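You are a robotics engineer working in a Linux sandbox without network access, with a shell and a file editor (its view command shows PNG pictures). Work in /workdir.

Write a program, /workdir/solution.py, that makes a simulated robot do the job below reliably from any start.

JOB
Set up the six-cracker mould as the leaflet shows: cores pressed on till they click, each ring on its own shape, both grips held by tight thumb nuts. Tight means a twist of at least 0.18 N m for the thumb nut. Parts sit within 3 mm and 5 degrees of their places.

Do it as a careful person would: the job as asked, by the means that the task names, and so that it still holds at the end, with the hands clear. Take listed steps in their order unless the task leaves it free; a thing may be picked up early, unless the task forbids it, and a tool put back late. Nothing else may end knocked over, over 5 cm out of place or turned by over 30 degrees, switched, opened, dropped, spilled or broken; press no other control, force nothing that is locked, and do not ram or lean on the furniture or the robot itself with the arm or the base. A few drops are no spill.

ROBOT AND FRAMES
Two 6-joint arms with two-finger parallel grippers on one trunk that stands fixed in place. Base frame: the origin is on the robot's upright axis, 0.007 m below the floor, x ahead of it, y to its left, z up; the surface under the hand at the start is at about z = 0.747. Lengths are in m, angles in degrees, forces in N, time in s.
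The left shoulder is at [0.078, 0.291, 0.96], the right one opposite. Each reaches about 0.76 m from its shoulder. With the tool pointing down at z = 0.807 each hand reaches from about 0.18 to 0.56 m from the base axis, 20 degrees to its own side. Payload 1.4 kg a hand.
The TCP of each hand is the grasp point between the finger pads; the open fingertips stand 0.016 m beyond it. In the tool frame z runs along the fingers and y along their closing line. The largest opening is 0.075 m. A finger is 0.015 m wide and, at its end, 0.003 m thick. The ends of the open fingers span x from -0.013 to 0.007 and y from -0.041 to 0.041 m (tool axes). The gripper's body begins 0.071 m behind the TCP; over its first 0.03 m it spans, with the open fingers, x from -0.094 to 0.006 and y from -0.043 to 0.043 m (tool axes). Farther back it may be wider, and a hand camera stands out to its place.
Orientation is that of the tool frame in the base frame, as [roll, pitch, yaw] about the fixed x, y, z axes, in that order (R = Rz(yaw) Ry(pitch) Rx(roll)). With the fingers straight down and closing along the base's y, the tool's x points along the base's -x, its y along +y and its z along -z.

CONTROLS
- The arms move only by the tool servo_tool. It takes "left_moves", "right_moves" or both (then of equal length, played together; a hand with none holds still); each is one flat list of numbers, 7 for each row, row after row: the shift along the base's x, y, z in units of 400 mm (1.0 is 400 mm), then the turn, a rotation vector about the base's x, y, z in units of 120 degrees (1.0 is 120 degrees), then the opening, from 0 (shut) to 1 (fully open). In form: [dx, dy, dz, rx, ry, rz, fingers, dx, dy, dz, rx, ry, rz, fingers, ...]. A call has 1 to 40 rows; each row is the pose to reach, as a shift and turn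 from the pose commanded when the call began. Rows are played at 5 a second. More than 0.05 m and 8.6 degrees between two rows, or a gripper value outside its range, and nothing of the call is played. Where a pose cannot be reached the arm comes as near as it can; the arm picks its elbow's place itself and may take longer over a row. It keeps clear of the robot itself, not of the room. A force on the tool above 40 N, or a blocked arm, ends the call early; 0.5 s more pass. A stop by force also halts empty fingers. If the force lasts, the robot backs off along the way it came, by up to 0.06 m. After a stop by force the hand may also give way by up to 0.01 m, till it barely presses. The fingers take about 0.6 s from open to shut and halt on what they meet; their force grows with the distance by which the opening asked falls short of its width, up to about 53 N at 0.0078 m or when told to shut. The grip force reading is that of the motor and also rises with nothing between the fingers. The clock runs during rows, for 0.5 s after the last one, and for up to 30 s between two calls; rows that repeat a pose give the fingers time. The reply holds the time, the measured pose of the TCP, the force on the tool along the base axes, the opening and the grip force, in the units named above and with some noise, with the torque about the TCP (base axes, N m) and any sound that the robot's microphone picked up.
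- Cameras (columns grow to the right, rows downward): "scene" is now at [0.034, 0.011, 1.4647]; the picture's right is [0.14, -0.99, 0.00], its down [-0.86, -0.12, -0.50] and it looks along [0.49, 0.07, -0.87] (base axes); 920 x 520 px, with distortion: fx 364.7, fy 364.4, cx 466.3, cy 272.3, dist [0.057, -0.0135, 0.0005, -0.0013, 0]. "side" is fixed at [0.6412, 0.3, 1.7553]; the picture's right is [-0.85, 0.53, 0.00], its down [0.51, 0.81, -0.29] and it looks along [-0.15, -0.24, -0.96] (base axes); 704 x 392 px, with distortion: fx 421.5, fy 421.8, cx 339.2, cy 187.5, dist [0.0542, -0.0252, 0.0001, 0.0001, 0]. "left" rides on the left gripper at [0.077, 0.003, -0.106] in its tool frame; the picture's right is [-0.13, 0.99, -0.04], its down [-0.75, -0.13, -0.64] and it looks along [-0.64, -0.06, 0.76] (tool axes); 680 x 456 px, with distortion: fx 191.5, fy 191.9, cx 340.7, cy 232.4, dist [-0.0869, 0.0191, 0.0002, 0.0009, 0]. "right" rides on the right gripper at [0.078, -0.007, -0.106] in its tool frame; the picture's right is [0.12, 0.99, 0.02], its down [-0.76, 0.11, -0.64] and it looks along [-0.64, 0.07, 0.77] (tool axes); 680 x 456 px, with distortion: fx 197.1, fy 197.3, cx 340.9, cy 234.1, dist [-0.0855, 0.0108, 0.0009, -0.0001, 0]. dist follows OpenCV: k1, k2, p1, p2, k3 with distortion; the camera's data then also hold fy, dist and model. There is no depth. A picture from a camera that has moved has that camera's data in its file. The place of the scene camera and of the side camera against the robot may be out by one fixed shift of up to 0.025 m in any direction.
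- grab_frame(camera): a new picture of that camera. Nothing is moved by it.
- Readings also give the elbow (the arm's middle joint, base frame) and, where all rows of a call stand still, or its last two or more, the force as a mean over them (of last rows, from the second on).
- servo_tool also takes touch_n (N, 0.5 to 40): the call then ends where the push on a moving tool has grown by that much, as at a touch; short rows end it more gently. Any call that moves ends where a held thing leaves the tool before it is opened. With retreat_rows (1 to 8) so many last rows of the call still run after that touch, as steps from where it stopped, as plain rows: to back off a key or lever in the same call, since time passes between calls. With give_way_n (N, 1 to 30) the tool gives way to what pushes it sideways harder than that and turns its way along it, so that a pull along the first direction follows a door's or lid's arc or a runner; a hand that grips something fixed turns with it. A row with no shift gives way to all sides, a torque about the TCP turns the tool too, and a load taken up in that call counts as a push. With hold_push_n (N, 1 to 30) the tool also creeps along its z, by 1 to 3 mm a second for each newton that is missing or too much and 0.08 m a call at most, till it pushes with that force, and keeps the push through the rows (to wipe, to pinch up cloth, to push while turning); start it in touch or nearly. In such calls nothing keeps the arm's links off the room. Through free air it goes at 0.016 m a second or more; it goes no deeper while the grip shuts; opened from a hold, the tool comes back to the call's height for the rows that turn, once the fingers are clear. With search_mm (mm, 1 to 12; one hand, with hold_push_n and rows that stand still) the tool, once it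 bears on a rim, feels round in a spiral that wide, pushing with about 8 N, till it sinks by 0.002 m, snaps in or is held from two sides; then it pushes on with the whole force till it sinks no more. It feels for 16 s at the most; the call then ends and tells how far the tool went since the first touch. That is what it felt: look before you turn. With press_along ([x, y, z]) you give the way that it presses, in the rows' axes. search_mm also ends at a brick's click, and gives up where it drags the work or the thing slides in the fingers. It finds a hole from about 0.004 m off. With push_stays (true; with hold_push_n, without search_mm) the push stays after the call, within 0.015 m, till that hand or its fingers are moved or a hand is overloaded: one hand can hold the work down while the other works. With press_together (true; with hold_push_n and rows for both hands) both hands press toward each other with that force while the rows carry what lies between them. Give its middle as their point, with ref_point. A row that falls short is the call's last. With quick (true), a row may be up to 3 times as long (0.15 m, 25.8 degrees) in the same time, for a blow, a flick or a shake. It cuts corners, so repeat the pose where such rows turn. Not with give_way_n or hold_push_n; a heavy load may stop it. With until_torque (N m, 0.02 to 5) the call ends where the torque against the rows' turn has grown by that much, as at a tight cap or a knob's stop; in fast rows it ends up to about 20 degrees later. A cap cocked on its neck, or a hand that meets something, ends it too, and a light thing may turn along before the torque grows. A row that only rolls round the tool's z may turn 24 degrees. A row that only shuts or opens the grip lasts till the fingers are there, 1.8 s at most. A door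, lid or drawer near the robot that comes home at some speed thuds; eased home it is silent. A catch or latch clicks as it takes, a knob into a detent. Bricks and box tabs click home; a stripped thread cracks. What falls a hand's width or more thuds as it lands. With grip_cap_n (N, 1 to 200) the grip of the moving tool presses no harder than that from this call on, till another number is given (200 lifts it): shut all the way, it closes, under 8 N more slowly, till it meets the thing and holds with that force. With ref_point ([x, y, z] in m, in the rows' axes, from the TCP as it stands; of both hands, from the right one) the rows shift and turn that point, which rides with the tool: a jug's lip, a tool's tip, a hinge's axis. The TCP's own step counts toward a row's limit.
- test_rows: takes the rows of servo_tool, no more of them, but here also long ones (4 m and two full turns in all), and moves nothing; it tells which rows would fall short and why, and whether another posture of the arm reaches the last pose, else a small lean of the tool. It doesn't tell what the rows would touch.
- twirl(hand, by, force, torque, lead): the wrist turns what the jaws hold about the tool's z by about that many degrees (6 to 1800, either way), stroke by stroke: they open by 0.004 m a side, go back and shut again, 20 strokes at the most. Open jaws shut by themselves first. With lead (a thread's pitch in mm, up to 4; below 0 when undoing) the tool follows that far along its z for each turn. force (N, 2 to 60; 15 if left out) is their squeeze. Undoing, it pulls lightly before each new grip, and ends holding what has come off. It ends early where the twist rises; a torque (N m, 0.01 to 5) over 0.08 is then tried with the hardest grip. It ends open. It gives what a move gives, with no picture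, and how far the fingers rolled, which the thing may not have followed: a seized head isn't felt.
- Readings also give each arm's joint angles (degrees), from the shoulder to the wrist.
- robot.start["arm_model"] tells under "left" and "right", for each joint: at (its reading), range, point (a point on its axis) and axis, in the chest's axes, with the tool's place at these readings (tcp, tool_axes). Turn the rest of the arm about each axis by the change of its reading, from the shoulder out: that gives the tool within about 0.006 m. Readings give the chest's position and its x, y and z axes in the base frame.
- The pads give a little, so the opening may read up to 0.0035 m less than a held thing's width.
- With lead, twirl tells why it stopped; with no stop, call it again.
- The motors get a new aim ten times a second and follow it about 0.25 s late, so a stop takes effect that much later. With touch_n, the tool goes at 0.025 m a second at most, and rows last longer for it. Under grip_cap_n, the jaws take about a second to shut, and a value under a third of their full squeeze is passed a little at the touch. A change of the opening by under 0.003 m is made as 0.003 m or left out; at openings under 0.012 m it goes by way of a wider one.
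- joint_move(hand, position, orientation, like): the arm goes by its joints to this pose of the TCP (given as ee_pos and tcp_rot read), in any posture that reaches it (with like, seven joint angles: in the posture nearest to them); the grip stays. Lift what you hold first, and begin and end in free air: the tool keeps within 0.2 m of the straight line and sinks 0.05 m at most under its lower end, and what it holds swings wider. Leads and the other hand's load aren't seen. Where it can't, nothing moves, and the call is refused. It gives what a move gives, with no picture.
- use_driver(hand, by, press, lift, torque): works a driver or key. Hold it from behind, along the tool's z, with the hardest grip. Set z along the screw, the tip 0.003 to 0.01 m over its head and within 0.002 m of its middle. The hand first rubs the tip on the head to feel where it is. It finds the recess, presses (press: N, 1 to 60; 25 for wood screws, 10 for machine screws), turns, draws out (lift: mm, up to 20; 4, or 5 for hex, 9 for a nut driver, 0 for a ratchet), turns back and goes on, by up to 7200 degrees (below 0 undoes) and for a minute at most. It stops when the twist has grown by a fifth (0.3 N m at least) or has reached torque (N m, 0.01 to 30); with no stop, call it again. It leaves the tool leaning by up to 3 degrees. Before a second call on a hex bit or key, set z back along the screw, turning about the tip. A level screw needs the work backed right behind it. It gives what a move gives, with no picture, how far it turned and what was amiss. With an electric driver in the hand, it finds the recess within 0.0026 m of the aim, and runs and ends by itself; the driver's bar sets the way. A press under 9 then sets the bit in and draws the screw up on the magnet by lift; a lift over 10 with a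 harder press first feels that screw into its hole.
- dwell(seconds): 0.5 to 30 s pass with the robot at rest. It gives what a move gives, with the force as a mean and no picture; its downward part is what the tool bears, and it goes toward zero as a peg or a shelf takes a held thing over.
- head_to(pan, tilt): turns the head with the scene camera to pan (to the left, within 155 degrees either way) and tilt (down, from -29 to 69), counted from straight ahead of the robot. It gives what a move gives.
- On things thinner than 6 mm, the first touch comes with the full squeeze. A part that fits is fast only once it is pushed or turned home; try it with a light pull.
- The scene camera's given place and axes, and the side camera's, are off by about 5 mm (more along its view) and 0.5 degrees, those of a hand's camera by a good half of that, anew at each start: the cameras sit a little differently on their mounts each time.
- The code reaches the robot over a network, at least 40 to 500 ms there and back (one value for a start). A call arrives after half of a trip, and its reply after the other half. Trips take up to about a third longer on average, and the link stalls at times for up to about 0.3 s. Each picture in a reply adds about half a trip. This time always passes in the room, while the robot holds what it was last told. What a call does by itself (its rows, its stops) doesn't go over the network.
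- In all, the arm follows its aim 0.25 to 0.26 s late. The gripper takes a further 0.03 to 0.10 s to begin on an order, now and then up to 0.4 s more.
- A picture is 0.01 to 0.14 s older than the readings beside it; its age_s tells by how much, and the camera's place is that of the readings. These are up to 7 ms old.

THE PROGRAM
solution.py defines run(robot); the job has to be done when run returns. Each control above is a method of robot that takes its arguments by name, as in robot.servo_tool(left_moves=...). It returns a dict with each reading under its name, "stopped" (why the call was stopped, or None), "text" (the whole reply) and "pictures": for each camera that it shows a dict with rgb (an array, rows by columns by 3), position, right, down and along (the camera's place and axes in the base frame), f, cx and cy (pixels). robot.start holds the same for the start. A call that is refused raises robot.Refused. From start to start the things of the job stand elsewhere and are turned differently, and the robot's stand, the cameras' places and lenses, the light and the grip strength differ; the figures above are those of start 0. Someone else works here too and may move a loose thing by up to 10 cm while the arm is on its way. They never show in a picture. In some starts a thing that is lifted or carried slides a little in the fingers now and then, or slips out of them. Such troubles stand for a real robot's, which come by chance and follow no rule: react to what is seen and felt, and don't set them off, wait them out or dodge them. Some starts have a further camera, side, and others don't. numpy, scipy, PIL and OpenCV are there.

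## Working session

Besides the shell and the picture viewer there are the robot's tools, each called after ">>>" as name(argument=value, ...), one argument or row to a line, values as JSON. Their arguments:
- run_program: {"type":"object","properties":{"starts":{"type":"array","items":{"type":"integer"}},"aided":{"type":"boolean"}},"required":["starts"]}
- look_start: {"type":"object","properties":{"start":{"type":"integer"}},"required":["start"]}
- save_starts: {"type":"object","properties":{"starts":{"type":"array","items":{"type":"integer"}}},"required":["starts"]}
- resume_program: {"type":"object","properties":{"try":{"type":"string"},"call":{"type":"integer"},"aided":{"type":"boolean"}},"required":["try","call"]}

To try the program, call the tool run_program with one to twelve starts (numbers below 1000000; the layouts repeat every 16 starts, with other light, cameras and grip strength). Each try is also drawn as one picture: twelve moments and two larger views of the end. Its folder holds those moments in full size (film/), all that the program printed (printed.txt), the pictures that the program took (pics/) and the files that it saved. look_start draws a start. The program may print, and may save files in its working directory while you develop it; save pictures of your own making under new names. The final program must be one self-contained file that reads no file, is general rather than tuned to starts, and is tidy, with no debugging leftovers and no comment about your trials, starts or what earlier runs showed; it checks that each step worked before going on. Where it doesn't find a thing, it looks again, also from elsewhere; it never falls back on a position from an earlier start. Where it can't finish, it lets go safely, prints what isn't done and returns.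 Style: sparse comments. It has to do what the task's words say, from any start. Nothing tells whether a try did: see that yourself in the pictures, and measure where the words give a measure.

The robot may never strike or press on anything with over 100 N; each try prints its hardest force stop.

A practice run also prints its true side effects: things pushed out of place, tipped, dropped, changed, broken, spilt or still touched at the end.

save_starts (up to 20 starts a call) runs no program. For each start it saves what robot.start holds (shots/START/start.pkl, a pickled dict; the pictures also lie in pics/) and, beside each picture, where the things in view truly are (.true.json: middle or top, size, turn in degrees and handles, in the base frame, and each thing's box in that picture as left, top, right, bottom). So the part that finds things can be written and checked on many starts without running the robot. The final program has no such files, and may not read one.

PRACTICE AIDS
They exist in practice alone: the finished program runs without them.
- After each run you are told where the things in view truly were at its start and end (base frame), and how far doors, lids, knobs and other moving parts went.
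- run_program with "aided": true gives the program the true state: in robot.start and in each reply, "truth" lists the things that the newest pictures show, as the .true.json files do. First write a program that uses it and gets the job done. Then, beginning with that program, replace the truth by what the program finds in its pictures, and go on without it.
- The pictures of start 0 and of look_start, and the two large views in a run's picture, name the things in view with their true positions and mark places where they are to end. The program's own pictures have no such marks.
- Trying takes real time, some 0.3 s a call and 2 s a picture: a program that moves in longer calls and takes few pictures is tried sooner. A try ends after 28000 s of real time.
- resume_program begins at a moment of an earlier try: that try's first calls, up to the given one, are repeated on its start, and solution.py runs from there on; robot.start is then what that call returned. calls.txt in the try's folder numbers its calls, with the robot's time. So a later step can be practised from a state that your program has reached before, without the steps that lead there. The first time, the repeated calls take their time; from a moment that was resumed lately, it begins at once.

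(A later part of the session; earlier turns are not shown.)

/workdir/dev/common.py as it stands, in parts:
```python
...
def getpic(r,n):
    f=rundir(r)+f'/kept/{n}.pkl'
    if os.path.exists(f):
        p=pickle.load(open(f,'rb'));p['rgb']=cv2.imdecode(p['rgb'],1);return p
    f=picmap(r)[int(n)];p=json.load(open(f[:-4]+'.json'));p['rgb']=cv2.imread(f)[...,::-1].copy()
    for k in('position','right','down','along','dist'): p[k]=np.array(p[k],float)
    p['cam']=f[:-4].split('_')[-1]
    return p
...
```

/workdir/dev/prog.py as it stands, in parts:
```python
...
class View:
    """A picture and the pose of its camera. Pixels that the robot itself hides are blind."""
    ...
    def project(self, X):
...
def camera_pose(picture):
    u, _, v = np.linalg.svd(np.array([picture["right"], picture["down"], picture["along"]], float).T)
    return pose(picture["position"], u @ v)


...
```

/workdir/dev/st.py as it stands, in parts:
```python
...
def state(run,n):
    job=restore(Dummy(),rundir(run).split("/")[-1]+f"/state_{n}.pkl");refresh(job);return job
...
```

```bash
cd /workdir && cat dev/src/j_job.py dev/src/h_cell.py
```

```text
# ---------------------------------------------------------------- the job

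EASY_REACH, LONGEST_DRAW = {"core": 0.595, "nut": 0.56, **dict.fromkeys(SIDES, 0.63)}, 0.135
MOST_SETBACKS, MOST_ROUNDS = 8, 40


class Job(Worker):
    """Decides what to do next."""

    busy = None

    def wanted_draw(self):
        """How far the board has to be drawn up to bring the seats and the rings within easy reach."""
        bench = self.bench
        places = [(seat.kind, apply(bench.plate, seat.place[:3, 3])) for seat in bench.seats if seat.small]
        places += [(part.kind, part.middle) for part in bench.loose if part.kind in SIDES]
        for draw in np.arange(0, LONGEST_DRAW, 0.005):
            if all(min(arm.distance(X - draw * bench.plate[:3, 0]) for arm in self.hands) < EASY_REACH[kind] for kind, X in places):
                return draw
        return LONGEST_DRAW

    def deliver(self, part, seats, shunned=None):
        """Brings a part into one of the seats by as many moves as that needs; with no seats, just out of the way."""
        self.busy = part
        for _ in range(5):
            if not part.inspected:
                self.inspect(part)
            planner = Planner(self.bench, self.hands, part, shunned)
            move = planner.to_seat(seats) if part.upright and not self.bench.over_plate(part.middle) else NO_MOVE
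            if move.cost > 3:
                detour = planner.to_spot(seats)
                move = cheapest([move, detour._replace(cost=detour.cost + 1.5)])
            note('MOVE', self.robot.n, part.kind, mm(part.middle), 'tilt %.0f' % deg(tilt_of(part.T)), 'cost %.1f' % move.cost, move.cost < np.inf and (move.arm.name, int(round(deg(move.lean))), int(deg(azimuth_of(move.pick))), str(move.seat), mm(move.place[:3, 3]).tolist(), int(deg(azimuth_of(move.place))), int(180 - deg(tilt_of(move.place)))))  # dev
            if move.cost == np.inf:
                return False
            self.take(move)
            if move.seat:
                self.put_in(move)
                return True
            self.set_down(move.arm, move.place)
            if not seats:
                return True
        raise Trouble(f"a {part} does not get to its place")

    def make_room(self, part):
        """Moves one of a part's neighbours away from it; tells whether there was one that could be moved."""
        others = sorted((other for other in self.bench.loose if other is not part), key=lambda other: other.distance(part.middle))
        return any(self.deliver(other, [], part) for other in others if other.distance(part.middle) < part.half_width + 0.04)

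    def beyond_reach(self, part):
        return part.kind in SIDES and all(arm.distance(part.middle) > 0.6 and arm.spare(grasps(part, part.T, LEANS)).max() < rad(3)
                                          for arm in self.hands)

    def draw_board(self, draw):
        """Secures a part that might fall off the table or stay behind out of reach; once there is none, draws the board up."""
        bench = self.bench
        ahead = [part for part in bench.loose if bench.on_brink(part) and bench.inset(part.middle) < 0]
        parts = [part for part in bench.loose if part in ahead or bench.on_brink(part) and part.failures < 3]
        parts.sort(key=lambda p: (p.failures, bench.inset(p.middle)))
        if any(self.deliver(part, []) for part in parts) or any(map(self.make_room, parts)):
            return
        if ahead:
            raise Trouble(f"a {ahead[0]} lies in the board's way")
        astride = [part for part in bench.loose if -part.half_width < bench.inset(part.middle) < 0.003 and part.failures < 3]
        if not any(self.rake(part) for part in astride if self.beyond_reach(part)):
            self.slide_board(bench.drawn - draw)

    def free(self, part):
        """Does something about a part that cannot be taken as it lies; tells whether there was anything to do."""
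        arm, self.busy = self.nearest_hand(part.middle), part
        if self.beyond_reach(part):
            return self.rake(part)
        if part.verified:
            return self.make_room(part)
        self.locate(part, [self.look_at(arm, part.middle, height=0.08)], 0.025)
        return True

    def advance(self, step):
        """Does one thing towards a step of the leaflet."""
        bench = self.bench
        for seat in step:
            if seat.part and not seat.finished:
                self.busy = seat.part
                return self.tighten(seat) if seat.kind == "nut" else self.press_again(seat)
        seats = [seat for seat in step if not seat.part]
        parts = [part for part in bench.loose if any(seat.kind == part.kind for seat in seats)]
        parts.sort(key=lambda p: (p.failures - 3 * bench.over_plate(p.middle), not bench.on_brink(p), p.lying,
                                  self.nearest_hand(p.middle).distance(p.middle)))
        if any(self.deliver(part, [seat for seat in seats if seat.kind == part.kind]) for part in parts) or any(map(self.free, parts)):
            return None
        bench.phantoms = []
        self.sweep()
        raise Trouble(f"no part for the {seats[0]} can be had")

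    def attempt(self, action, *arguments):
        """Tries an action and tells whether it worked; after a failure the hands are brought clear."""
        self.busy = None
        try:
            action(*arguments)
        except (Trouble, self.robot.Refused) as trouble:
            note('TROUBLE', self.robot.n, trouble, [f.name for f in _tb.extract_tb(trouble.__traceback__)][1:])  # dev
            self.setbacks += 1
            if self.busy:
                self.busy.failures += 1
            if self.setbacks > MOST_SETBACKS:
                raise
            print(f"Trying again: {trouble}")
            self.attempt(self.recover)
            return False
        return True

    def insist(self, action):
        while not self.attempt(action):
            continue
        self.setbacks = 0

    def work(self, until, action, argument):
        """Looks the bench over and does one more thing, until the goal is met."""
        for _ in range(MOST_ROUNDS):
            if until():
                return
            self.attempt(self.survey)
            save(self, ' '.join(str(int(sum(s.done for s in st))) for st in self.bench.steps))  # dev
            if self.attempt(action, argument):
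                self.setbacks = 0
        raise Trouble("the work makes no headway")

    def put_back(self):
        self.survey()
        if self.bench.drawn > 0.025:
            self.slide_board(self.bench.drawn - 0.005)
            self.survey()
        note('drawn at end', mm(self.bench.drawn))  # dev
        if self.bench.drawn > 0.035:
            raise Trouble("the board is not back in its place")

    def prepare(self):
        self.insist(self.get_bearings)
        self.attempt(self.sweep)

    def assemble(self):
        bench, draw = self.bench, self.wanted_draw()
        note('k %.3f draw %.3f' % (bench.k, draw), 'board', mm(bench.board_half), 'strip', mm(bench.strip))  # dev
        if bench.drawn > 0.02: draw = 0  # dev
        if len(self.hands) > 1:
            self.work(lambda: bench.drawn > draw - 0.028, self.draw_board, draw)
        for step in bench.steps:
            if bench.steps.index(step) < self.skip: continue  # dev
            self.work(lambda: all(seat.finished for seat in step), self.advance, step)
        self.insist(self.put_back)

    def withdraw(self):
        for action in (self.recover, self.overview):
            with contextlib.suppress(Trouble, self.robot.Refused):
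                action()


def run(robot):
    job = Job(robot)
    try:
        job.prepare()
        job.assemble()
    except (Trouble, robot.Refused) as trouble:
        print(f"Stopping: {trouble}")
        job.withdraw()
    undone = [str(seat) for seat in (job.bench.seats if job.bench else sum(leaflet_steps(1), [])) if not seat.done]
    print("Not done: " + ", ".join(undone) if undone else "The mould is set up.")


# ---------------------------------------------------------------- looking and getting about

# Reach, bearing off the plate, height, azimuth, lean and roll of the views in which a hand gets to know its errors.
CALIBRATION_VIEWS = [
    (0.50, 0, 0.15, 0, 35, 0), (0.58, 0, 0.12, 0, 45, 0), (0.50, 18, 0.11, -50, 30, 20), (0.44, 12, 0.10, -30, 15, 0),
    (0.38, 25, 0.10, -45, 5, 0), (0.36, 0, 0.17, 0, 35, 0), (0.42, -12, 0.10, 30, 15, 0), (0.50, -14, 0.11, 45, 30, -20),
    (0.53, 0, 0.09, 0, 20, 25), (0.44, 0, 0.08, 0, 0, 0), (0.38, -10, 0.08, 75, -5, 0), (0.52, 5, 0.08, -10, 15, -25)]
WORK_HEIGHT = 0.775
CUBE = np.array(list(itertools.product((-1, 1), repeat=3)))


class Cell:
    """The robot at the bench: what it sees and how it gets about."""

    def __init__(self, robot):
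        self.robot, self.arms = robot, [Arm(robot, "left"), Arm(robot, "right")]
        self.palette, self.head_error = Palette(), np.eye(4)
        self.bench, self.hands, self.centre = None, [], np.array([0.6, 0, WORK_HEIGHT])
        self.setbacks, self.whim = 0, np.random.default_rng(0)

    def route(self, arm, goal):
        """Swings to these joint angles, lifted at the shoulder as little as clears everything."""
        ways = [np.array([arm.q, goal]) - [0, lift, 0, 0, 0, 0] for lift in rad([0, 2, 4, 7, 10, 14, 19, 25])]
        blocked = [0]
        if self.bench and arm in self.hands:
            room, points = Room(self.bench, arm.held), hand_points(arm, max(arm.gap, arm.opening))
            if arm.held:
                load = apply(arm.hold, np.vstack([arm.held.bulk * [share, share, 1] for share in (0.2, 0.6, 1)]))
                points = np.vstack([points, np.pad(load, ((0, 0), (0, 2)))])
            qs = np.array([np.linspace(*way, 30) for way in ways])
            clearance = room.clearance(arm.footing @ forward(arm.side, qs + arm.joint_error(goal, 0)), points + [0, 0, 0, 0.018, 0.012])
            blocked = (clearance < 0).sum(1) + (body_clearance(arm.side, qs, max(arm.gap, arm.opening)) < 0.004).sum(1)
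        way = ways[np.argmin(blocked)]
        arm.swing(*(way if way is not ways[0] else []), goal)

    def park(self, arm):
        outward = np.clip(rad(30) - arm.side * arm.bearing(self.centre), 0, rad(50))
        q = np.r_[-outward, rad([-15, 90, 65, 0, 0])]
        if abs(arm.q - q).max() > rad(4):
            self.route(arm, q)

    def approach(self, arm, T, height=0.0, lift=0.0, alone=True):
        """Brings the hand to some height over a pose, and higher still by a lift at the shoulder."""
        for other in self.arms:
            if alone and other is not arm:
                self.park(other)
        self.route(arm, arm.above(arm.solve(T), height) - [0, lift, 0, 0, 0, 0])

    def overview(self):
        for arm in self.arms:
            self.park(arm)
        picture = self.robot.grab_frame(camera="scene")["pictures"]["scene"]
        view = View(picture, self.head_error @ camera_pose(picture), self.palette)
        view.hide(TRUNK_CORNER * CUBE[1::2], 2)
        for arm in self.arms:
            tool, _, joints = chain(arm.side, arm.q)
            joints = [arm.root - 0.03 * UP, *joints[1:5], apply(tool, PALM.mean(0))]
            for ends in zip(joints, joints[1:]):
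                view.hide(np.vstack([end + 0.042 * CUBE for end in ends]), 2)
        return view

    def face_plate(self):
        for pan in (None, 0, 35, -35):
            if pan is not None:
                self.robot.head_to(pan=pan, tilt=50)
            view = self.overview()
            fit = find_plate(view, WORK_HEIGHT, 1, 0.15)
            if fit:
                self.centre = view.on_level(view.project(fit.T[:3, 3]), WORK_HEIGHT)[0]
                self.robot.head_to(pan=float(deg(angle_of(self.centre))), tilt=55)
                return
        raise Trouble("the plate is not to be seen")

    def tour(self, arm):
        """Pictures of the plate from many postures."""
        shots = []
        for reach, off, height, azimuth, lean, roll in CALIBRATION_VIEWS:
            bearing = arm.bearing(self.centre) - arm.side * rad(off)
            place = (arm.root + min(reach, arm.distance(self.centre) - 0.02) * heading(bearing)) * [1, 1, 0]
            T = hand_pose(place + (WORK_HEIGHT + height) * UP, bearing - arm.side * rad(azimuth), rad(lean), arm.side * rad(roll))
            if arm.spare(T, FULL_GAP) > rad(1):
                self.approach(arm, T)
                shots.append(arm.shoot())
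        return shots

    def get_bearings(self):
        """Calibrates the arms and the cameras on the plate and finds the parts."""
        self.face_plate()
        self.hands = [arm for arm in self.arms if arm.distance(self.centre) < 0.8]
        shots, sightings, tips, plate = {arm: self.tour(arm) for arm in self.hands}, [], {}, None
        for arm in self.hands:
            views = [arm.view(*shot) for shot in shots[arm]]
            pixels = find_finger_tips(views, arm.gap)
            if pixels is not None:
                tips[arm] = (views[0], arm.gap, pixels)
            for shot, view in zip(shots[arm], views):
                fit = find_plate(view, WORK_HEIGHT, 1, 1)
                if fit:
                    sightings.append(Sighting(arm, shot, view, Fit([view], pad_tops(1), fit.T, [1] * 6, reaches=(2, 2))))
                    plate = fit.T
            note('calibration', arm.name, len(views), sum(s.arm is arm for s in sightings), arm in tips)  # dev
            if sum(s.arm is arm for s in sightings) < 5:
                raise Trouble(f"the {arm.name} hand does not find the plate")
        bench = Bench(*calibrate(sightings, tips, plate))
        view = self.overview()
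        fit = find_plate(view, bench.plate[2, 3], bench.k, 0.15)
        if not fit:
            raise Trouble("the plate is not to be seen")
        level = pose(fit.T[:3, 3], rot_z(yaw_of(fit.T)))
        error = bench.plate @ inv(Fit([view], pad_tops(bench.k), level, [0.03] * 3 + [1e-4, 1e-4, 0.1], reaches=(2, 2)).T)
        self.head_error, view.T = error @ self.head_error, error @ view.T
        for _ in range(2):
            bench.learn_colours([view])
            bench.find_board(view)
            bench.parts = []
            bench.survey(view)
        for arm in self.hands:
            bench.learn_colours([arm.view(*shot) for shot in shots[arm]])
        bench.map_clutter(view)
        self.bench = bench

    def survey(self):
        view = self.overview()
        self.bench.track_plate(view)
        self.bench.fit_board(view)
        self.bench.survey(view)
        snap(view, [(p.shape, p.T) for p in self.bench.loose], 'survey', 200)  # dev
        audit(self)  # dev

    def look_at(self, arm, point, side=None, height=0.055):
        """A picture of a point from near by: low down, and from along the line of this azimuth if one is given."""
        beyond, lean, azimuth = mesh((0, 0.025, 0.05), LEANS[::2], AZIMUTHS)
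        poses = hand_pose(point + height * UP + beyond[:, None] * heading(azimuth), azimuth, lean)
        costs = Room(self.bench).rate(arm, poses, FULL_GAP)[0] + 3 * (arm.spare(poses, FULL_GAP) < rad(5)) + 20 * beyond
        costs += lean_cost(lean - rad(15)) - 0.3 * np.cos(azimuth - arm.bearing(point)) + 0.5 * self.setbacks * self.whim.random(costs.shape)
        if side is not None:
            costs += 6 * np.sin(azimuth - side) ** 2
        if costs.min() == np.inf:
            raise Trouble("a place cannot be looked at")
        arm.opening = FULL_GAP
        self.approach(arm, poses[costs.argmin()])
        return arm.look()

    def nearest_hand(self, point):
        return min(self.hands, key=lambda arm: abs(arm.distance(point) - 0.4))

    def sweep(self):
        """The hands look over the board for what the head does not find."""
        bench = self.bench
        for y, x in itertools.product((0.7, 0, -0.7), (-0.7, 0.3)):
            if any(bench.missing(kind) for kind in COUNTS):
                point = apply(bench.board, [*bench.board_half * (x, y), 0])
                arm = self.nearest_hand(point)
                point += (np.clip(arm.distance(point), 0.24, 0.58) - arm.distance(point)) * heading(arm.bearing(point))
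                view = self.look_at(arm, point, height=0.14)
                bench.weed(view)
                bench.add_missing(view, 0.1, 0.55)
                snap(view, [(p.shape, p.T) for p in bench.loose], 'sweep', 220)  # dev
        bench.search_afield |= any(bench.missing(kind) for kind in COUNTS)

    def sight(self, part, views, radius):
        """Fits a loose part to a hand's pictures of it; tells whether it shows in them."""
        fit = self.bench.match(views, part, views[0].project(part.middle), radius)
        for view in views: snap(view, [(part.shape, fit.T if fit else part.T)], f'{part.kind} {fit.merit if fit else 0:.2f}')  # dev
        if fit: note('  locate', part.kind, mm(fit.T[:3, 3] - part.middle), 'tilt %.0f merit %.2f' % (deg(tilt_of(fit.T)), fit.merit))  # dev
        if not fit or fit.merit < (0.2 if part.kind in SIDES else 0.26):
            return False
        part.T, part.verified = fit.T, True
        return True

    def locate(self, part, views, radius):
        if not self.sight(part, views, radius):
            self.bench.dismiss(part)
            raise Trouble(f"a {part} is not where it was seen")

    def inspect(self, part):
        """Tells from two sides whether a core or a nut stands or lies, and which end is which."""
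        arm = self.nearest_hand(part.middle)
        views = [self.look_at(arm, part.middle, angle_of(part.T[:, 2]) + np.pi / 2 if part.lying else arm.bearing(part.middle) + np.pi / 4)]
        self.bench.align(views[0], part.middle)
        views.append(self.look_at(arm, part.middle, azimuth_of(arm.tool) + np.pi / 2))
        self.locate(part, views, 0.008)
        if part.lying and max(squareness(view, part) for view in views) < 0.65:
            views = [self.look_at(arm, part.middle, angle_of(part.T[:, 2]), 0.04), *views]
            self.locate(part, views, 0.003)
        if is_reversed(max(views, key=lambda view: squareness(view, part)), part):
            part.T = part.T @ pose(2 * part.body.centre, rot_x(np.pi))
        part.inspected = True
```

```bash
cd /workdir && cat dev/nt.sh; bash dev/nt.sh 40_110 '.' | cut -c1-220 | head -90
```

```text
#!/bin/bash
# nt.sh RUN_START pattern : compact notes
d=$(printf "/workdir/runs/%03d_start%s" ${1%_*} ${1#*_}); echo "== $1"
grep -E "$2" $d/notes.txt | sed -E "s/ aimed.*drift/ dr/; s/ motor.*//; s/\[ +/[/g; s/  +/ /g; s/'//g; s/([0-9]{3})\.[0-9]?/\1/g" | cut -c1-${3:-150}
== 40_110
calibration left 12 12 True
calibration right 12 12 True
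k 1.015 draw 0.135 board [171 307] strip 33.0
plate [-0. -0. 0. -0. -0. -0.2] 0.99
audit 58 MISSED core [0.382, 0.163, 0.741] t90; EXTRA core [0.672 -0.25 0.743]
STATE 59 0 0 0 0
 align 3 [-1.5 1.5 0. ]
 locate core [-0.3 1.1 -0.5] tilt 90 merit 0.74
 hole core tilt 90 cos 0.66 measure 3.09
MOVE 63 core [434 194 751] tilt 90 cost 4.2 (left, -20, -52, None, [468, 79.9, 765], 0, 50)
 align 3 [1.5 -1.5 0. ]
 locate core [-0. -0. -0.] tilt 90 merit 0.74
 locate core [0.4 0.4 1.3] tilt 90 merit 0.65
 landed [-1.5 -0.9 -2.1] opening 26.3
 held [0.3 -0. -0.9] [-0. -1.3 0. ] merit 0.72 gap -1.5
 held [0.2 0. 2.6] [-0. -0.3 0. ] merit 0.27 gap -1.5
 set down [-0.6 -1.7 1.3] tilt 18
plate [0. -0. 0. -0. -0. 0.2] 0.99
audit 80 MISSED core [0.382, 0.163, 0.741] t90; EXTRA core [0.754 -0.24 0.747]
STATE 81 0 0 0 0
 align 4 [1.5 0. 0. ]
 locate core [1.8 -0.7 -2.6] tilt 90 merit 0.69
 hole core tilt 90 cos 0.67 measure -0.59
MOVE 85 core [474 -26.4 749] tilt 90 cost 2.1 (right, 50, 71, None, [478, 3.3, 764], -210, 39)
 align 4 [0. -3. 0.]
 locate core [0. 0.3 -0. ] tilt 90 merit 0.88
 locate core [-2.3 -4.8 2.3] tilt 90 merit 0.54
 landed [5.6 0.9 -3. ] opening 38.3
 locate core [-0. 0.6 -0.3] tilt 90 merit 0.53
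 landed [-0.8 -0.4 -0.5] opening 38.3
 held [0.4 -0. 0.4] [0. 0.6 0. ] merit 0.34 gap -1.5
 held [-0.4 -0.1 -0.8] [0. -0.2 0. ] merit 0.34 gap -1.5
 set down [0.4 -0.4 2.4] tilt 8
plate [0. 0. -0. -0. -0. -0.] 0.99
audit 105 MISSED core [0.382, 0.163, 0.741] t90; EXTRA core [0.564 0.429 0.743]
STATE 106 0 0 0 0
RAKE 106 green ring [788 -118 752] cost -3.7 (right, [[664, -125, 785], [610, -129, 785]], 3, np.float64(50.0), np.float64(42.99999999999997))
 align 4 [-6. 0. 0.]
 locate grip [-0. 0.1 -0. ] tilt 0 merit 0.89
 locate grip [0.2 -1.2 0.7] tilt 0 merit 0.60
 landed [1.5 -0.6 -0.5] opening 49.5
 held [0.3 0. 0.4] [0. -0.1 -0.2] merit 0.70 gap -0.5
 held [0. -0.1 0. ] [0. -0. 0.1] merit 0.59 gap -0.5
 set down [1. -1.6 3.6] tilt 0
plate [-0. 0. -0. -0. -0. 0.] 0.99
audit 127 MISSED core [0.382, 0.163, 0.741] t90; EXTRA core [0.563 0.429 0.743]
STATE 128 0 0 0 0
RAKE 128 yellow ring [744 344 751] cost -6.6 (left, [[628, 358, 802], [559, 366, 802]], -6, np.float64(45.0), np.float64(30.00000000000003))
 align 1 [0. 3. 0.]
 locate grip [0. -0.2 -0.1] tilt 0 merit 0.93
 locate grip [-0.1 -1.7 -1. ] tilt 0 merit 0.35
 landed [-2.5 -1.6 -1.1] opening 56.5
 held [0.1 0. 0.6] [0. -0.1 0.1] merit 0.71 gap -0.5
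 held [-0.1 -0. 0.5] [-0. -0.5 0.2] merit 0.71 gap -0.5
 set down [-0.7 1.5 2.2] tilt 1
plate [0. -0. 0. -0. -0. -0.1] 0.99
audit 149 MISSED core [0.382, 0.163, 0.741] t90; EXTRA core [0.675 -0.25 0.743]
STATE 150 0 0 0 0
 at plate [-1.2 0.1 1.1]
slide -135 left 45.0 5.6 board [585 88.1]
 at plate [-0.6 -0.4 0.7]
slide -135 right 45.0 5.6 board [585 88.1]
 gone [-129 -16. -3.7] [[11.1, 0.1, 3.7], [11.3, 2.8, 3.1]]
plate [-1.4 1.9 -0. -0. -0. -9.3] 0.99
audit 169 MISSED core [0.229, -0.396, 0.001] t90; EXTRA core [0.676 -0.249 0.743]
STATE 170 0 0 0 0
 align 4 [0. 0. 0.]
 locate core [-1. 0.7 0.5] tilt 0 merit 0.74
 hole core tilt 0 cos 0.69 measure -0.39
MOVE 174 core [314 91.1 756] tilt 0 cost 0.2 (left, 20, -47, near middle core, [491, 80.1, 789], -23, 20)
 align 4 [0. -1.5 0. ]
 locate core [-0.4 0. -0. ] tilt 0 merit 0.52
 locate core [1.8 -2. -3.2] tilt 0 merit 0.40
 landed [-3.3 0.2 2.5] opening 38.3
 locate core [-0.3 -0.5 -0.1] tilt 0 merit 0.57
 landed [0.2 -2.8 -1. ] opening 38.3
 held [-0.3 -0.1 0.4] [-0. 0.4 0. ] merit 0.39 gap -1.5
 held [-0. -0. 0.4] [0. 0.3 -0. ] merit 0.35 gap -1.5
 plate seen [0.1 -0.4 0.5 -1.7 2.7 -0.7]
 held [-0.1 -0. 0. ] [-0. 0. -0.] merit 0.55 gap -1.5
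 peck 191 core [-0.1 -1.1 8.5] dr [0. 0.] moved [-0.9 1. ]
 held [0. -0. 0.4] [-0. -0.1 -0. ] merit 0.52 gap -1.5
 peck 195 core [0.4 0.2 1.1] dr [-0.4 -0. ] moved [0.1 -1.1]
 press 13 [] [2.2, -0.7, 12.9] [-1.5 -0.8 -1.9]
 press 20 [heard: snap] [0.6, -0.4, 18.8] [-1.9 1.4 -4.1]
 confirm 202 near middle core [0.1 0.1 0.7] tilt 0.2 merit 0.52
plate [0. -0. -0. -0. -0. 0.] 0.99
audit 204 MISSED core [0.229, -0.396, 0.001] t90; EXTRA core [0.561 0.429 0.743]
STATE 205 1 0 0 0
```

```bash
cd /workdir && cat dev/src/f_bench.py; cat dev/st.py; ls runs/040_start110 | head -30
```

```text
# ---------------------------------------------------------------- what lies where

MAP_CELL, MAP_SIZE = 0.0015, 700


class Bench:
    """The plate, the board under it and the loose parts, as last seen."""

    def __init__(self, plate, k):
        self.plate, self.k, self.parts, self.phantoms = plate, k, [], []
        self.board, self.board_half = plate @ pose(k * np.array([-0.1, 0, PLATE_FOOT])), k * np.array([0.185, 0.275])
        self.home, self.strip, self.steps, self.search_afield = self.board, 0.0, leaflet_steps(k), False
        self.corner, self.clutter = self.board[:3, 3] - MAP_CELL * MAP_SIZE / 2, None

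    @property
    def seats(self):
        return [seat for step in self.steps for seat in step]

    @property
    def loose(self):
        return [part for part in self.parts if part.seat is None]

    @property
    def table(self):
        return self.board[2, 3] - self.k * BOARD_THICKNESS

    @property
    def drawn(self):
        return -(inv(self.home) @ self.board)[0, 3]

    def move_board(self, T):
        for part in self.loose:
            if norm((T - self.board)[:3, 3]) > 0.006 and self.inset(part.middle) > 0:
                part.T, part.verified = T @ inv(self.board) @ part.T, False
        self.board = T

    def move_plate(self, T):
        """Over more than a nudge, the board goes along with the plate."""
        before, self.plate = self.plate, pose([*T[:2, 3], self.plate[2, 3]], rot_z(yaw_of(T)))
        if norm((self.plate - before)[:3, 3]) > 0.015:
            self.move_board(self.plate @ inv(before) @ self.board)
        for seat in self.seats:
            if seat.part:
                seat.part.T = self.plate @ seat.place

    def inset(self, X):
        """How far inside the board's edge these points are."""
        return (self.board_half - abs(apply(inv(self.board), X)[..., :2])).min(-1)

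    def over_plate(self, X, margin=0.0):
        return (abs(apply(inv(self.plate), X)[..., :2]) < self.k * np.array([0.085, 0.16]) + margin).all(-1)

    def on_brink(self, part):
        """Whether a part lies on the strip of table before the board, at the board's near edge, or may roll there."""
        return apply(inv(self.board), part.middle)[0] + self.board_half[0] < (0.045 if part.lying else 0.008)

    def on_top(self, point):
        """Whether a point is over the board or the table, and not over the plate or the floor."""
        return not self.over_plate(point) and (self.inset(point) > -0.005 or apply(inv(self.home), point)[0] > -self.board_half[0] - self.strip)

    def level(self, X):
        return np.where(self.inset(X) < 0, self.table, self.board[2, 3])

    def board_corners(self, margin=0.0):
        return apply(self.board, [(*(self.board_half + margin) * s, 0) for s in ((1, 1), (-1, 1), (-1, -1), (1, -1))])

    def solids(self, but=None):
        return [(plate_shape(self.k), self.plate)] + [(p.shape, p.T) for p in self.parts if p is not but]

    def landmarks(self):
        """What shows where the plate is: its bare pads, and the rings and grips that sit on it."""
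        rings, grips = self.steps[1:3]
        shape = [pad for pad, seat in zip(pad_tops(self.k), rings) if not seat.done]
        return shape + [seat.part.body.filled(seat.place[:3, 3]) for seat in rings + grips if seat.done]

    def fit_plate(self, view, sigma, reaches, start=None):
        others = [(p.shape, p.T) for p in self.parts if not (p.seat and p.seat.done) or p.seat.small]
        fit = Fit([view], self.landmarks(), self.plate if start is None else start, sigma, others, reaches)
        snap(view, [(self.landmarks(), fit.T)], f'plate {fit.count} {fit.found:.2f}')  # dev
        return fit

    def track_plate(self, view):
        """Finds the plate again near where it was."""
        poses = [self.plate @ pose(R=rot_z(a)) for a in rad(np.arange(-12, 13, 2))]
        start = search([view], self.landmarks(), poses, 0.04)[0][1]
        fit = self.fit_plate(view, [0.01, 0.01, 1e-5, 1e-5, 1e-5, 0.05], (3, 2, 2), start)
        if fit.merit < 0.25:
            fit = find_plate(view, self.plate[2, 3], self.k, 0.15)
        if not fit:
            raise Trouble("the plate is not to be seen")
        note('plate', mm(difference(fit.T, self.plate)), round(fit.merit, 2))  # dev
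        self.move_plate(fit.T)

    def learn_colours(self, views):
        """Sets a camera's white by the grey plate, and its other colours by the things found so far."""
        def pixels(X):
            return np.vstack([v.sample(v.rgb, v.project(X))[v.sees(v.project(X))] for v in views])

        def field(xs, ys, z):
            return pixels(apply(self.plate, self.k * np.array(list(itertools.product(xs, ys, [z])))))

        def hue(rgb):
            return np.median(chroma(rgb, palette.white), 0)

        palette = views[0].palette
        grey = field(np.linspace(-0.07, 0.07, 9), (-0.12, -0.039, 0.039, 0.12), PLATE_TOP)
        palette.white = np.median((grey + 1) / (grey.mean(1, keepdims=True) + 1), 0).astype(np.float32)
        wood = chroma(field(np.linspace(-0.26, -0.095, 35), np.linspace(-0.22, 0.22, 70), PLATE_FOOT), palette.white)
        board = np.median(wood, 0)
        wood = wood[wood[:, 1] > 0.5 * board[1]]
        grip = np.median(wood[wood[:, 0] > np.percentile(wood[:, 0], 92)], 0)
        around = field(np.linspace(-0.35, 0.2, 40), np.linspace(-0.35, 0.35, 40), PLATE_FOOT)
        table = hue(around[chroma(around, palette.white).sum(1) < -0.35])
        palette.colours.update(board=np.array([0.85 * board, 1.15 * board]), table=np.array([0.8 * table, 1.3 * table]),
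                               yellow=np.array(COLOURS["yellow"]), brown=np.maximum(grip, board + [0.15, -0.15]) + [(0, 0), (0.25, 0.05)])
        for colour in ("brown", *SIDES):
            rgb = [np.zeros((0, 3))]
            for view, part in itertools.product(views, [p for p in self.parts if p.body.colour == colour]):
                X, out, _ = outline(view, part.shape, part.T, self.solids(part))
                X = X - 0.004 * out / norm(out, axis=1, keepdims=True)
                at = view.project(apply(part.T, X if part.body.wall else np.vstack([X, X / 2])))
                rgb.append(view.sample(view.rgb, at)[view.sees(at)])
            rgb = np.vstack(rgb)
            if len(rgb) > 30:
                purity = chroma(rgb, palette.white) @ (np.mean(COLOURS[colour], 0) - np.mean(COLOURS["board"], 0))
                rgb = rgb[purity > np.percentile(purity, 30 if colour in SIDES else 10)]
                shades = [hue(third) for third in np.array_split(rgb[np.argsort(rgb.sum(1))], 3)]
                pads = [field((x - 0.012, x + 0.012), (y - 0.012, y + 0.012), 0) for c, x, y in PAD_PLACES if c == colour]
                palette.colours[colour] = np.array(shades + [hue(np.vstack(pads))] if pads else [1.2 * shades[0]] + shades)
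        brass = board + (0.0, 0.6) * (palette.colours["yellow"][-2] - board) - (0.04, 0)
        palette.colours["yellow"] = np.vstack([palette.colours["yellow"], brass])
        palette.update()
        for view in views:
            view.repaint()

    def find_board(self, view):
        """Finds where the table shows behind the plate, before it, and to both sides alike."""
        bounds = []
        for axis, signs, start, span in ((0, [1], 0.05, (-0.24, 0.24)), (0, [-1], 0.18, (-0.24, 0.24)), (1, [1, -1], 0.2, (-0.22, 0.06))):
            steps = np.arange(start, start + 0.22, 0.002)
            grid = np.full((len(steps), 80, 3), self.k * PLATE_FOOT)
            grid[..., axis], grid[..., 1 - axis] = steps[:, None] * np.resize(signs, 80), np.linspace(*span, 80)
            at = view.project(apply(self.plate, grid))
            table = (view.sample(view.likeness("table"), at) * view.sees(at)).sum(1) / (view.sees(at).sum(1) + 1)
            bounds.append(steps[table > 0.5 * table.max()][[0, -1]])
        (far, _), (near, edge), (side, _) = bounds
        self.board, self.board_half = self.plate @ pose([(far - near) / 2, 0, self.k * PLATE_FOOT]), np.array([(far + near) / 2, side])
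        self.fit_board(view, 0.03, 0.0003)
        self.home, self.strip = self.board, edge - near + 0.005

    def fit_board(self, view, size_sigma=1e-5, side_sigma=0.003):
        """Fits the board's rectangle to where it borders on the table."""
        view.maps["wood"] = 1 - view.likeness("table")
        T, half = self.board, self.board_half
        for reach in (9, 6, 3, 2):
            shape = [Prism("wood", 4, 2 * half[0], -self.k * BOARD_THICKNESS, 0, length=2 * half[1])]
            X, at, across = find_edges(view, outline(view, shape, T, self.solids()), T, reach)

            def misses(d):
                moved = apply(T @ pose([*d[:2], 0], rot_z(d[2])), X * [*(1 + d[3:] / half), 1])
                return np.r_[((view.project(moved) - at) * across).sum(1), d[:3] / [0.03, side_sigma, 0.03], d[3:] / size_sigma]

            d = least_squares(misses, np.zeros(5), loss="soft_l1", f_scale=0.3, x_scale="jac").x
            T, half = T @ pose([*d[:2], 0], rot_z(d[2])), half + d[3:]
        self.move_board(T)
        self.board_half = half

    def resting(self, view, part, pixel, R):
        """The pose of a part that rests, turned by R, with its middle at this pixel."""
        height = part.half_height if abs(R[2, 2]) > 0.5 else part.half_width
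        beyond = -self.inset(view.on_level(pixel, self.board[2, 3] + height)[0]) / part.half_width
        drop = self.k * BOARD_THICKNESS * np.interp(beyond + 0.8 * (part.kind == "core" and beyond > 0), (0, 0.9, 1.2), (0, 0.5, 1))
        return pose(view.on_level(pixel, self.board[2, 3] + height - drop)[0], R)

    def rest_sigma(self, part, T, views):
        """How freely a part may lie: flat, unless it is on the plate or may be astride the board's edge."""
        inset = self.inset(T[:3, 3])
        astride = -0.045 < inset < 0.018 if part.kind in SIDES else inset < 0.005 and self.inset(apply(T, part.body.points)).max() > -0.003
        astride |= self.over_plate(T[:3, 3])
        height, tilt = (0.0025 if len(views) > 1 else 0.0004) + 0.0012 * astride, 0.2 if astride else 0.003
        return [0.01, 0.01, height, tilt, tilt, 0.5]

    def match(self, views, part, pixel, radius):
        """The best fit of a part near this pixel of the first view."""
        others, height_known = self.solids(part), part.verified and (part.inspected or self.over_plate(part.middle))
        poses = [pose(part.middle, R) if height_known else self.resting(views[0], part, pixel, R) for R in part.attitudes()]
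        found = search(views, part.shape, poses, radius, others)
        fits = []
        for lying in (False, True):
            for score, T in [f for f in found if (abs(f[1][2, 2]) < 0.5) == lying][:1]:
                if score > 0.2:
                    reaches = (4, 3, 2) if views[0].pixel_size(T[:3, 3]) < 0.0015 else (2, 2)
                    fits.append(Fit(views, part.shape, T, self.rest_sigma(part, T, views), others, reaches))
        return max(fits, key=lambda f: f.merit, default=None)

    def align(self, view, point):
        """Shifts the parts round a point together to where this camera sees them, then fits each."""
        near = [part for part in self.loose if part.T is not None and norm(part.middle - point) < part.body.radius + 0.085]
        shifts = disc(0.012, 0.0015)
        scores = -5 * norm(shifts, axis=1)
        for part in near:
            scores += contrast(view, outline(view, part.shape, part.T, self.solids(part), 4), part.T, shifts, 2.5)[0]
        note('  align', len(near), mm(shifts[scores.argmax()]))  # dev
        for part in near:
            part.T = shifted(part.T, shifts[scores.argmax()])
        for part in near:
            if part.inspected:
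                fit = Fit([view], part.shape, part.T, [0.002, 0.002, 1e-4, 1e-3, 1e-3, 0.1], self.solids(part), (3, 2))
                part.T = fit.T if fit.merit > 0.55 else part.T

    def unhidden(self, view, shape, T):
        return len(outline(view, shape, T, self.solids())[0]) / len(outline(view, shape, T)[0])

    def detect(self, view, kind, margin):
        """Fits of this kind of part to all that the known things leave unexplained, the best first."""
        part, fits = Part(kind, self.k, None), []
        free = view.cover(self.board_corners(margin), 0) & (view.blind == 0) & (view.likeness(part.body.colour) > (0.7 if kind == "core" else 0.5))
        for shape, T in self.solids():
            free &= ~view.cover(apply(T, shape[0].points), 1)
        for _ in range(3):
            known = len(fits)
            solid = free.astype(np.uint8)
            if kind == "nut":  # its top may gleam white
                solid = cv2.morphologyEx(solid, cv2.MORPH_CLOSE, np.ones((7, 7), np.uint8))
            if not part.body.wall:
                solid = cv2.morphologyEx(solid, cv2.MORPH_OPEN, np.ones((3, 3), np.uint8))
            for left, top, width, height, area in cv2.connectedComponentsWithStats(solid)[2][1:]:
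                pixel = (left + (width - 1) / 2, top + (height - 1) / 2)
                size = view.pixel_size(view.on_level(pixel, self.board[2, 3])[0])
                if area * size ** 2 < 0.2 * part.body.radius * part.half_width:
                    continue
                fit = self.match([view], part, pixel, min(abs(size * max(width, height) / 2 - part.body.radius) + 0.008, 0.07))
                apart = fit and all(norm(fit.T[:3, 3] - other.T[:3, 3]) > 1.6 * part.half_width for other in fits + self.parts)
                if apart and fit.merit > 0.3 and self.on_top(fit.T[:3, 3]) and self.unhidden(view, part.shape, fit.T) > 0.5:
                    fits.append(fit)
                    free &= ~view.mask(apply(fit.T, part.body.points), 1)
                else:
                    free[top:top + height, left:left + width] &= width * height > 2500
            if len(fits) == known:
                break
        return sorted(fits, key=lambda f: -f.merit)

    def missing(self, kind):
        return COUNTS[kind] - sum(part.kind == kind for part in self.parts)

    def add_missing(self, view, margin, least=0.3):
        for kind in COUNTS:
            for fit in self.detect(view, kind, margin) if self.missing(kind) else []:
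                doubts = sum(norm(fit.T[:3, 3] - place) < 0.015 for place in self.phantoms)
                if fit.merit > (0.6 if doubts else least) and self.missing(kind):
                    self.parts.append(Part(kind, self.k, fit.T, doubts))
                    self.parts[-1].merit = fit.merit  # dev

    def dismiss(self, part):
        self.parts.remove(part)
        self.phantoms.append(part.middle)

    def weed(self, view):
        """Dismisses what the head took for a part, if it does not show in this picture from near by."""
        for part in self.loose:
            if not part.verified and norm(part.middle - view.eye) < 0.3 and view.sees(view.project(part.points)).all():
                fit = self.match([view], part, view.project(part.middle), 0.015)
                if not fit or fit.merit < 0.3:
                    note('  weeded', part, mm(part.middle), fit and fit.merit)  # dev
                    self.dismiss(part)

    def survey(self, view):
        """Finds the loose parts anew. What a hand has seen from near by stands unless this picture tells otherwise."""
        before = [part for part in self.loose if view.sees(view.project(part.points)).mean() > 0.5]
        self.parts = [part for part in self.parts if part not in before]
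        self.add_missing(view, 0.05)
        if self.search_afield:
            self.add_missing(view, 0.16, 0.45)
        found = self.loose
        for old, new in sorted(itertools.product(before, found), key=lambda pair: norm(pair[0].middle - pair[1].middle)):
            if old in before and new in found and old.kind == new.kind and norm(old.middle - new.middle) < 0.013:
                before.remove(old)
                found.remove(new)
                self.parts[self.parts.index(new)] = old
                old.inspected &= not old.lying
                if not old.verified or not old.inspected:
                    old.T = new.T
        for old in sorted(before, key=lambda p: -min([1] + [norm(p.middle - new.middle) for new in found if new.kind == p.kind])):
            old.inspected = not old.small
            if self.missing(old.kind):
                self.parts.append(old)

    def map_clutter(self, view):
        """What is not bare table counts as low where it lies beside the board, and as tall where it is large and behind it."""
        X = np.dstack([np.moveaxis(np.indices((MAP_SIZE, MAP_SIZE)), 0, -1) * MAP_CELL + self.corner[:2],
                       np.full((MAP_SIZE, MAP_SIZE), self.table)])
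        known = view.cover(self.board_corners(0.004), 1)
        for shape, T in self.solids():
            known |= view.mask(apply(T, shape[0].points), 3)
        taken = (view.sample(np.maximum(view.likeness("table"), known), view.project(X)) < 0.5).astype(np.uint8)
        depth = apply(inv(self.board), X)[..., 0] / self.board_half[0]
        remote = self.inset(X) < -0.035
        for part in self.loose:
            remote &= norm((X - part.middle)[..., :2], axis=-1) > part.body.radius + np.where(depth > 1, 0.065, 0.025)
        low = (cv2.morphologyEx(taken, cv2.MORPH_OPEN, np.ones((5, 5))) > 0) & (depth > -1)
        tall = (cv2.morphologyEx(taken, cv2.MORPH_OPEN, np.ones((25, 25))) > 0) & (depth > 0.7)
        trunk = (abs(X) < TRUNK_CORNER).all(-1)
        self.clutter = self.table + np.select([tall, trunk, low, remote & (depth > -1)], [0.3, 0.09, 0.045, 0.025])

    def relief(self, but=None):
        """The height of the highest thing over each cell of the map."""
        bodies = [self.board_corners()] + [part.points for part in self.parts if part is not but]
        bodies += [apply(self.plate, prism.points) for prism in plate_shape(self.k) + plate_fittings(self.k)]
        heights = np.zeros((MAP_SIZE, MAP_SIZE))
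        for X in sorted(bodies, key=lambda X: X[:, 2].max()):
            hull = cv2.convexHull(((X - self.corner)[:, 1::-1] / MAP_CELL).round().astype(np.int32))
            cv2.fillConvexPoly(heights, hull, round(X[:, 2].max(), 3))
        return np.maximum(heights, self.clutter)
import sys; sys.path.insert(0,'/workdir/dev')
import types
src=open('/workdir/dev/prog.py').read()+'\n'+open('/workdir/dev/hooks.py').read()
exec(compile(src,'prog','exec'),globals())
from common import rundir,pickles,getpic
class Dummy:
    Refused=Exception
def state(run,n):
    job=restore(Dummy(),rundir(run).split("/")[-1]+f"/state_{n}.pkl");refresh(job);return job
KIND=_KIND
def snap(*a,**k): pass
NOTES=[]
def note(*a): NOTES.append(' '.join(map(str,a)))
calls.txt
film
film.png
kept
log.pkl
notes.txt
pics
printed.txt
snaps
solution.py
state_106.pkl
state_128.pkl
state_150.pkl
state_170.pkl
state_205.pkl
state_238.pkl
state_269.pkl
state_297.pkl
state_330.pkl
state_342.pkl
state_354.pkl
state_366.pkl
state_378.pkl
state_389.pkl
state_401.pkl
state_59.pkl
state_81.pkl
```

```bash
cd /workdir && ls runs/040_start110/kept | head -40 | tr '\n' ' '; ls runs/040_start110/pics | head -5; grep -n "def getpic" -A14 dev/common.py; cat dev/q7.py; sed -n 1,200p dev/hooks.py
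```

```text
10.pkl 105.pkl 108.pkl 111.pkl 114.pkl 12.pkl 120.pkl 127.pkl 130.pkl 133.pkl 136.pkl 14.pkl 142.pkl 149.pkl 152.pkl 156.pkl 16.pkl 169.pkl 172.pkl 174.pkl 176.pkl 179.pkl 18.pkl 182.pkl 185.pkl 188.pkl 191.pkl 195.pkl 20.pkl 202.pkl 204.pkl 207.pkl 209.pkl 212.pkl 215.pkl 218.pkl 22.pkl 221.pkl 224.pkl 228.pkl 000_left.json
000_left.png
000_right.json
000_right.png
000_scene.json
25:def getpic(r,n):
26-    f=rundir(r)+f'/kept/{n}.pkl'
27-    if os.path.exists(f):
28-        p=pickle.load(open(f,'rb'));p['rgb']=cv2.imdecode(p['rgb'],1);return p
29-    f=picmap(r)[int(n)];p=json.load(open(f[:-4]+'.json'));p['rgb']=cv2.imread(f)[...,::-1].copy()
30-    for k in('position','right','down','along','dist'): p[k]=np.array(p[k],float)
31-    p['cam']=f[:-4].split('_')[-1]
32-    return p
33-def pickles(f):
34-    out=[]
35-    with open(f,'rb') as h:
36-        while True:
37-            try: out.append(pickle.load(h))
38-            except EOFError: return out
# tighten: plate-based point vs direct nut fit
from st import *
import st,glob,re
def hand_view(job,L,run,n):
    p=getpic(run,n);a=job.arms[p['cam']=='right'];m=max(k for k in L if k<n and a.name+'_ee_pos' in L[k][2]);a.held=None;a.read(L[m][2])
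    return a,a.view(p,a.q,0,a.gap)
if __name__=='__main__':
  ims=[]
  for d in sorted(glob.glob('runs/040_*')):
    run='40_'+d.split('start')[1];L={n:(name,k,r) for n,name,k,r in pickles(d+'/log.pkl')};o=[]
    for l in open(d+'/notes.txt'):
        if l.startswith('STATE'): s=int(l.split()[1])
        if l.startswith('tighten'):
            job=state(run,s);B=job.bench;seat=[x for x in B.steps[3] if str(x).startswith(l.split()[1])][0]
            n=min(k for k in L if k>s and L[k][0]=='grab_frame');a,v=hand_view(job,L,run,n)
            P=job.plate_seen(v)@seat.place;f=Fit([v],seat.part.shape,P,[.005,.005,.001,1e-3,1e-3,1e-3],(),(12,8,5,3,2));R=rot_z(azimuth_of(v.tool))
            o.append(f"{n} {mm((P-B.plate@seat.place)[:3,3]@R).round()} nut{mm((f.T-P)[:2,3]@R[:2,:2]).round()}")
    print(run,*o[:3],sep=' | ')
# ======== dev only
import pickle as _pk, os as _os, time as _time, traceback as _tb
np.set_printoptions(precision=4, suppress=True, linewidth=170)
class Logged:
    def __init__(s, r, pics=False):
        _R[0] = s; s._t0 = _time.time(); s.limit = 1e9; s._pics = pics; s._r = r; s.start = r.start; s.Refused = r.Refused; s.n = 0; s.truth = r.start.get('truth'); s.last = r.start
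        s._f = open('log.pkl', 'wb'); _pk.dump((0, 'start', {}, {a: b for a, b in r.start.items() if a != 'pictures'}), s._f)
    def __getattr__(s, name):
        def call(**k):
            if _time.time() - s._t0 > s.limit: raise RuntimeError('time limit')
            s.n += 1
            try: r = getattr(s._r, name)(**k)
            except s.Refused as e:
                _pk.dump((s.n, name, k, {'refused': str(e)}), s._f); s._f.flush(); raise
            if r.get('truth'): s.truth = r['truth']
            if s._pics and name == 'grab_frame':
                p = dict(r['pictures'][k['camera']]); p['rgb'] = cv2.imencode('.png', np.asarray(p['rgb'], np.uint8))[1]; p['cam'] = k['camera']
                _os.makedirs('kept', exist_ok=True); _pk.dump(p, open(f'kept/{s.n}.pkl', 'wb'))
            if 'left_ee_pos' in r: s.last = r
            _pk.dump((s.n, name, k, {a: b for a, b in r.items() if a != 'pictures'}), s._f); s._f.flush()
            return r
        return call
def note(*a):
    with open('notes.txt', 'a') as f: print(*a, file=f)
def keep(name, x):
    with open(name + '.pkl', 'ab') as f: _pk.dump(x, f)
class _P(_pk.Pickler):
    def persistent_id(s, o):
        if isinstance(o, Logged): return '#robot'
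        if isinstance(o, type) and globals().get(o.__name__) is o and o.__module__ == Logged.__module__: return o.__name__
    def reducer_override(s, o):
        if type(o).__module__ == Logged.__module__ and globals().get(type(o).__name__) is type(o):
            import copyreg; return copyreg._reconstructor, (type(o), object, None), o.__dict__
        return NotImplemented
def save(job, label=''):
    r = job.robot; r.dwell(seconds=0.5)
    with open(f'state_{r.n}.pkl', 'wb') as f: _P(f).dump(job)
    note('STATE', r.n, label)
def restore(robot, path):
    class U(_pk.Unpickler):
        def persistent_load(s, i): return robot if i == '#robot' else globals()[i]
    robot.n = int(path.split('_')[-1][:-4])
    return U(open('/workdir/runs/' + path, 'rb')).load()
def mm(x): return (np.array(x) * 1e3).round(1)
_R = [None]
def snap(view, items, label, half=None):
    try:
        pts = [view.project(apply(T, outline(view, shape, T, gap=2.0)[0])) for shape, T in items]
        al = np.vstack(pts); H, W = view.blind.shape; al = al[(al[:, 0] > 0) & (al[:, 0] < W) & (al[:, 1] > 0) & (al[:, 1] < H)]
        c = (al.min(0) + al.max(0)) / 2 if len(al) else np.array([W, H]) / 2
        h = int(half or (max(np.ptp(al, axis=0).max() * 0.55 + 15, 36) if len(al) else 200)); S = 480 if half else 240
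        x0, y0 = int(c[0]) - h, int(c[1]) - h; k = S / (2 * h)
        im = np.pad(view.rgb[..., ::-1].astype(np.uint8), ((600, 600), (600, 600), (0, 0)))[y0 + 600:y0 + 2 * h + 600, x0 + 600:x0 + 2 * h + 600]
        im = cv2.resize(im, (S, S), interpolation=cv2.INTER_CUBIC)
        for u in (al - [x0, y0] + .5) * k - .5: cv2.circle(im, tuple((u * 16).astype(int)), 8, (255, 255, 0), -1, cv2.LINE_AA, 4)
        n = _R[0].n; cv2.putText(im, f'{n} {label}', (3, 14), 0, 0.45, (0, 255, 0), 1, cv2.LINE_AA)
        _os.makedirs('snaps', exist_ok=True); i = len(_os.listdir('snaps'))
        cv2.imwrite(f'snaps/{i:04d}_{n}_{label.split()[0]}.jpg', im, [cv2.IMWRITE_JPEG_QUALITY, 88])
    except Exception as e: note('snap failed', e)
_KIND = {'mould core': 'core', 'thumb nut': 'nut', 'wooden grip': 'grip', 'round ring': 'yellow', 'square ring': 'green', 'six-sided ring': 'pink'}
def audit(cell):
    T = [t for t in cell.robot.truth or [] if t['name'] in _KIND]; B = cell.bench; pairs = []
    for t in T:
        c = [p for p in B.parts if p.kind == _KIND[t['name']]]
        if c: pairs.append((t, min(c, key=lambda p: norm(p.middle - t['centre']))))
    if not pairs: return
    d = np.median([p.middle - t['centre'] for t, p in pairs], 0); out = []; used = []
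    for t in T:
        c = [p for p in B.parts if p.kind == _KIND[t['name']] and p not in used and norm(p.middle - d - t['centre']) < 0.014]
        if c: used.append(min(c, key=lambda p: norm(p.middle - d - t['centre'])))
        else: out.append(f"MISSED {_KIND[t['name']]} {t['centre']} t{t['tilt']}")
    out += [f'EXTRA {p.kind} {p.middle.round(3)}' for p in B.loose if p not in used]
    if out: note('audit', cell.robot.n, '; '.join(out))
def refresh(job):
    for p in job.bench.parts:
        q = Part(p.kind, job.bench.k, p.T)
        for a, b in q.__dict__.items():
            if a in ('shape', 'body', 'bulk', 'pinch', 'half_height') or a not in p.__dict__: setattr(p, a, b)
    for pal in [job.palette] + [a.palette for a in job.arms]: pal.update()
    for a in job.arms: a.errors = np.r_[a.errors, np.zeros(30 - len(a.errors))]; a.__dict__.setdefault('width', 0.075)
    job.setbacks, job.whim = 0, np.random.default_rng(0)
    job.bench.__dict__.setdefault('home', job.bench.board); job.bench.__dict__.setdefault('strip', 0.04)
    for s, t in zip(job.bench.seats, sum(leaflet_steps(job.bench.k), [])):
        for a, b in t.__dict__.items():
            if a not in ('part', 'done'): setattr(s, a, b)
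```

```bash
cd /workdir && cat > dev/r1.py <<'E'
from st import *
p=getpic('40_110',58);job=state('40_110',59)
v=View(p,job.head_error@camera_pose(p),job.palette)
u=v.project(np.array([.382,.163,.741]));print(u)
im=p['rgb'][...,::-1].copy()
x,y=int(u[0]),int(u[1])
c=cv2.resize(im[y-50:y+30,x-60:x+60],None,fx=4,fy=4,interpolation=cv2.INTER_CUBIC)
big=im[100:420,230:710]
cv2.imwrite('dev/t.png',np.hstack([big,c]))
E
python3 dev/r1.py
```

```text
[393.8158 322.5359]
```

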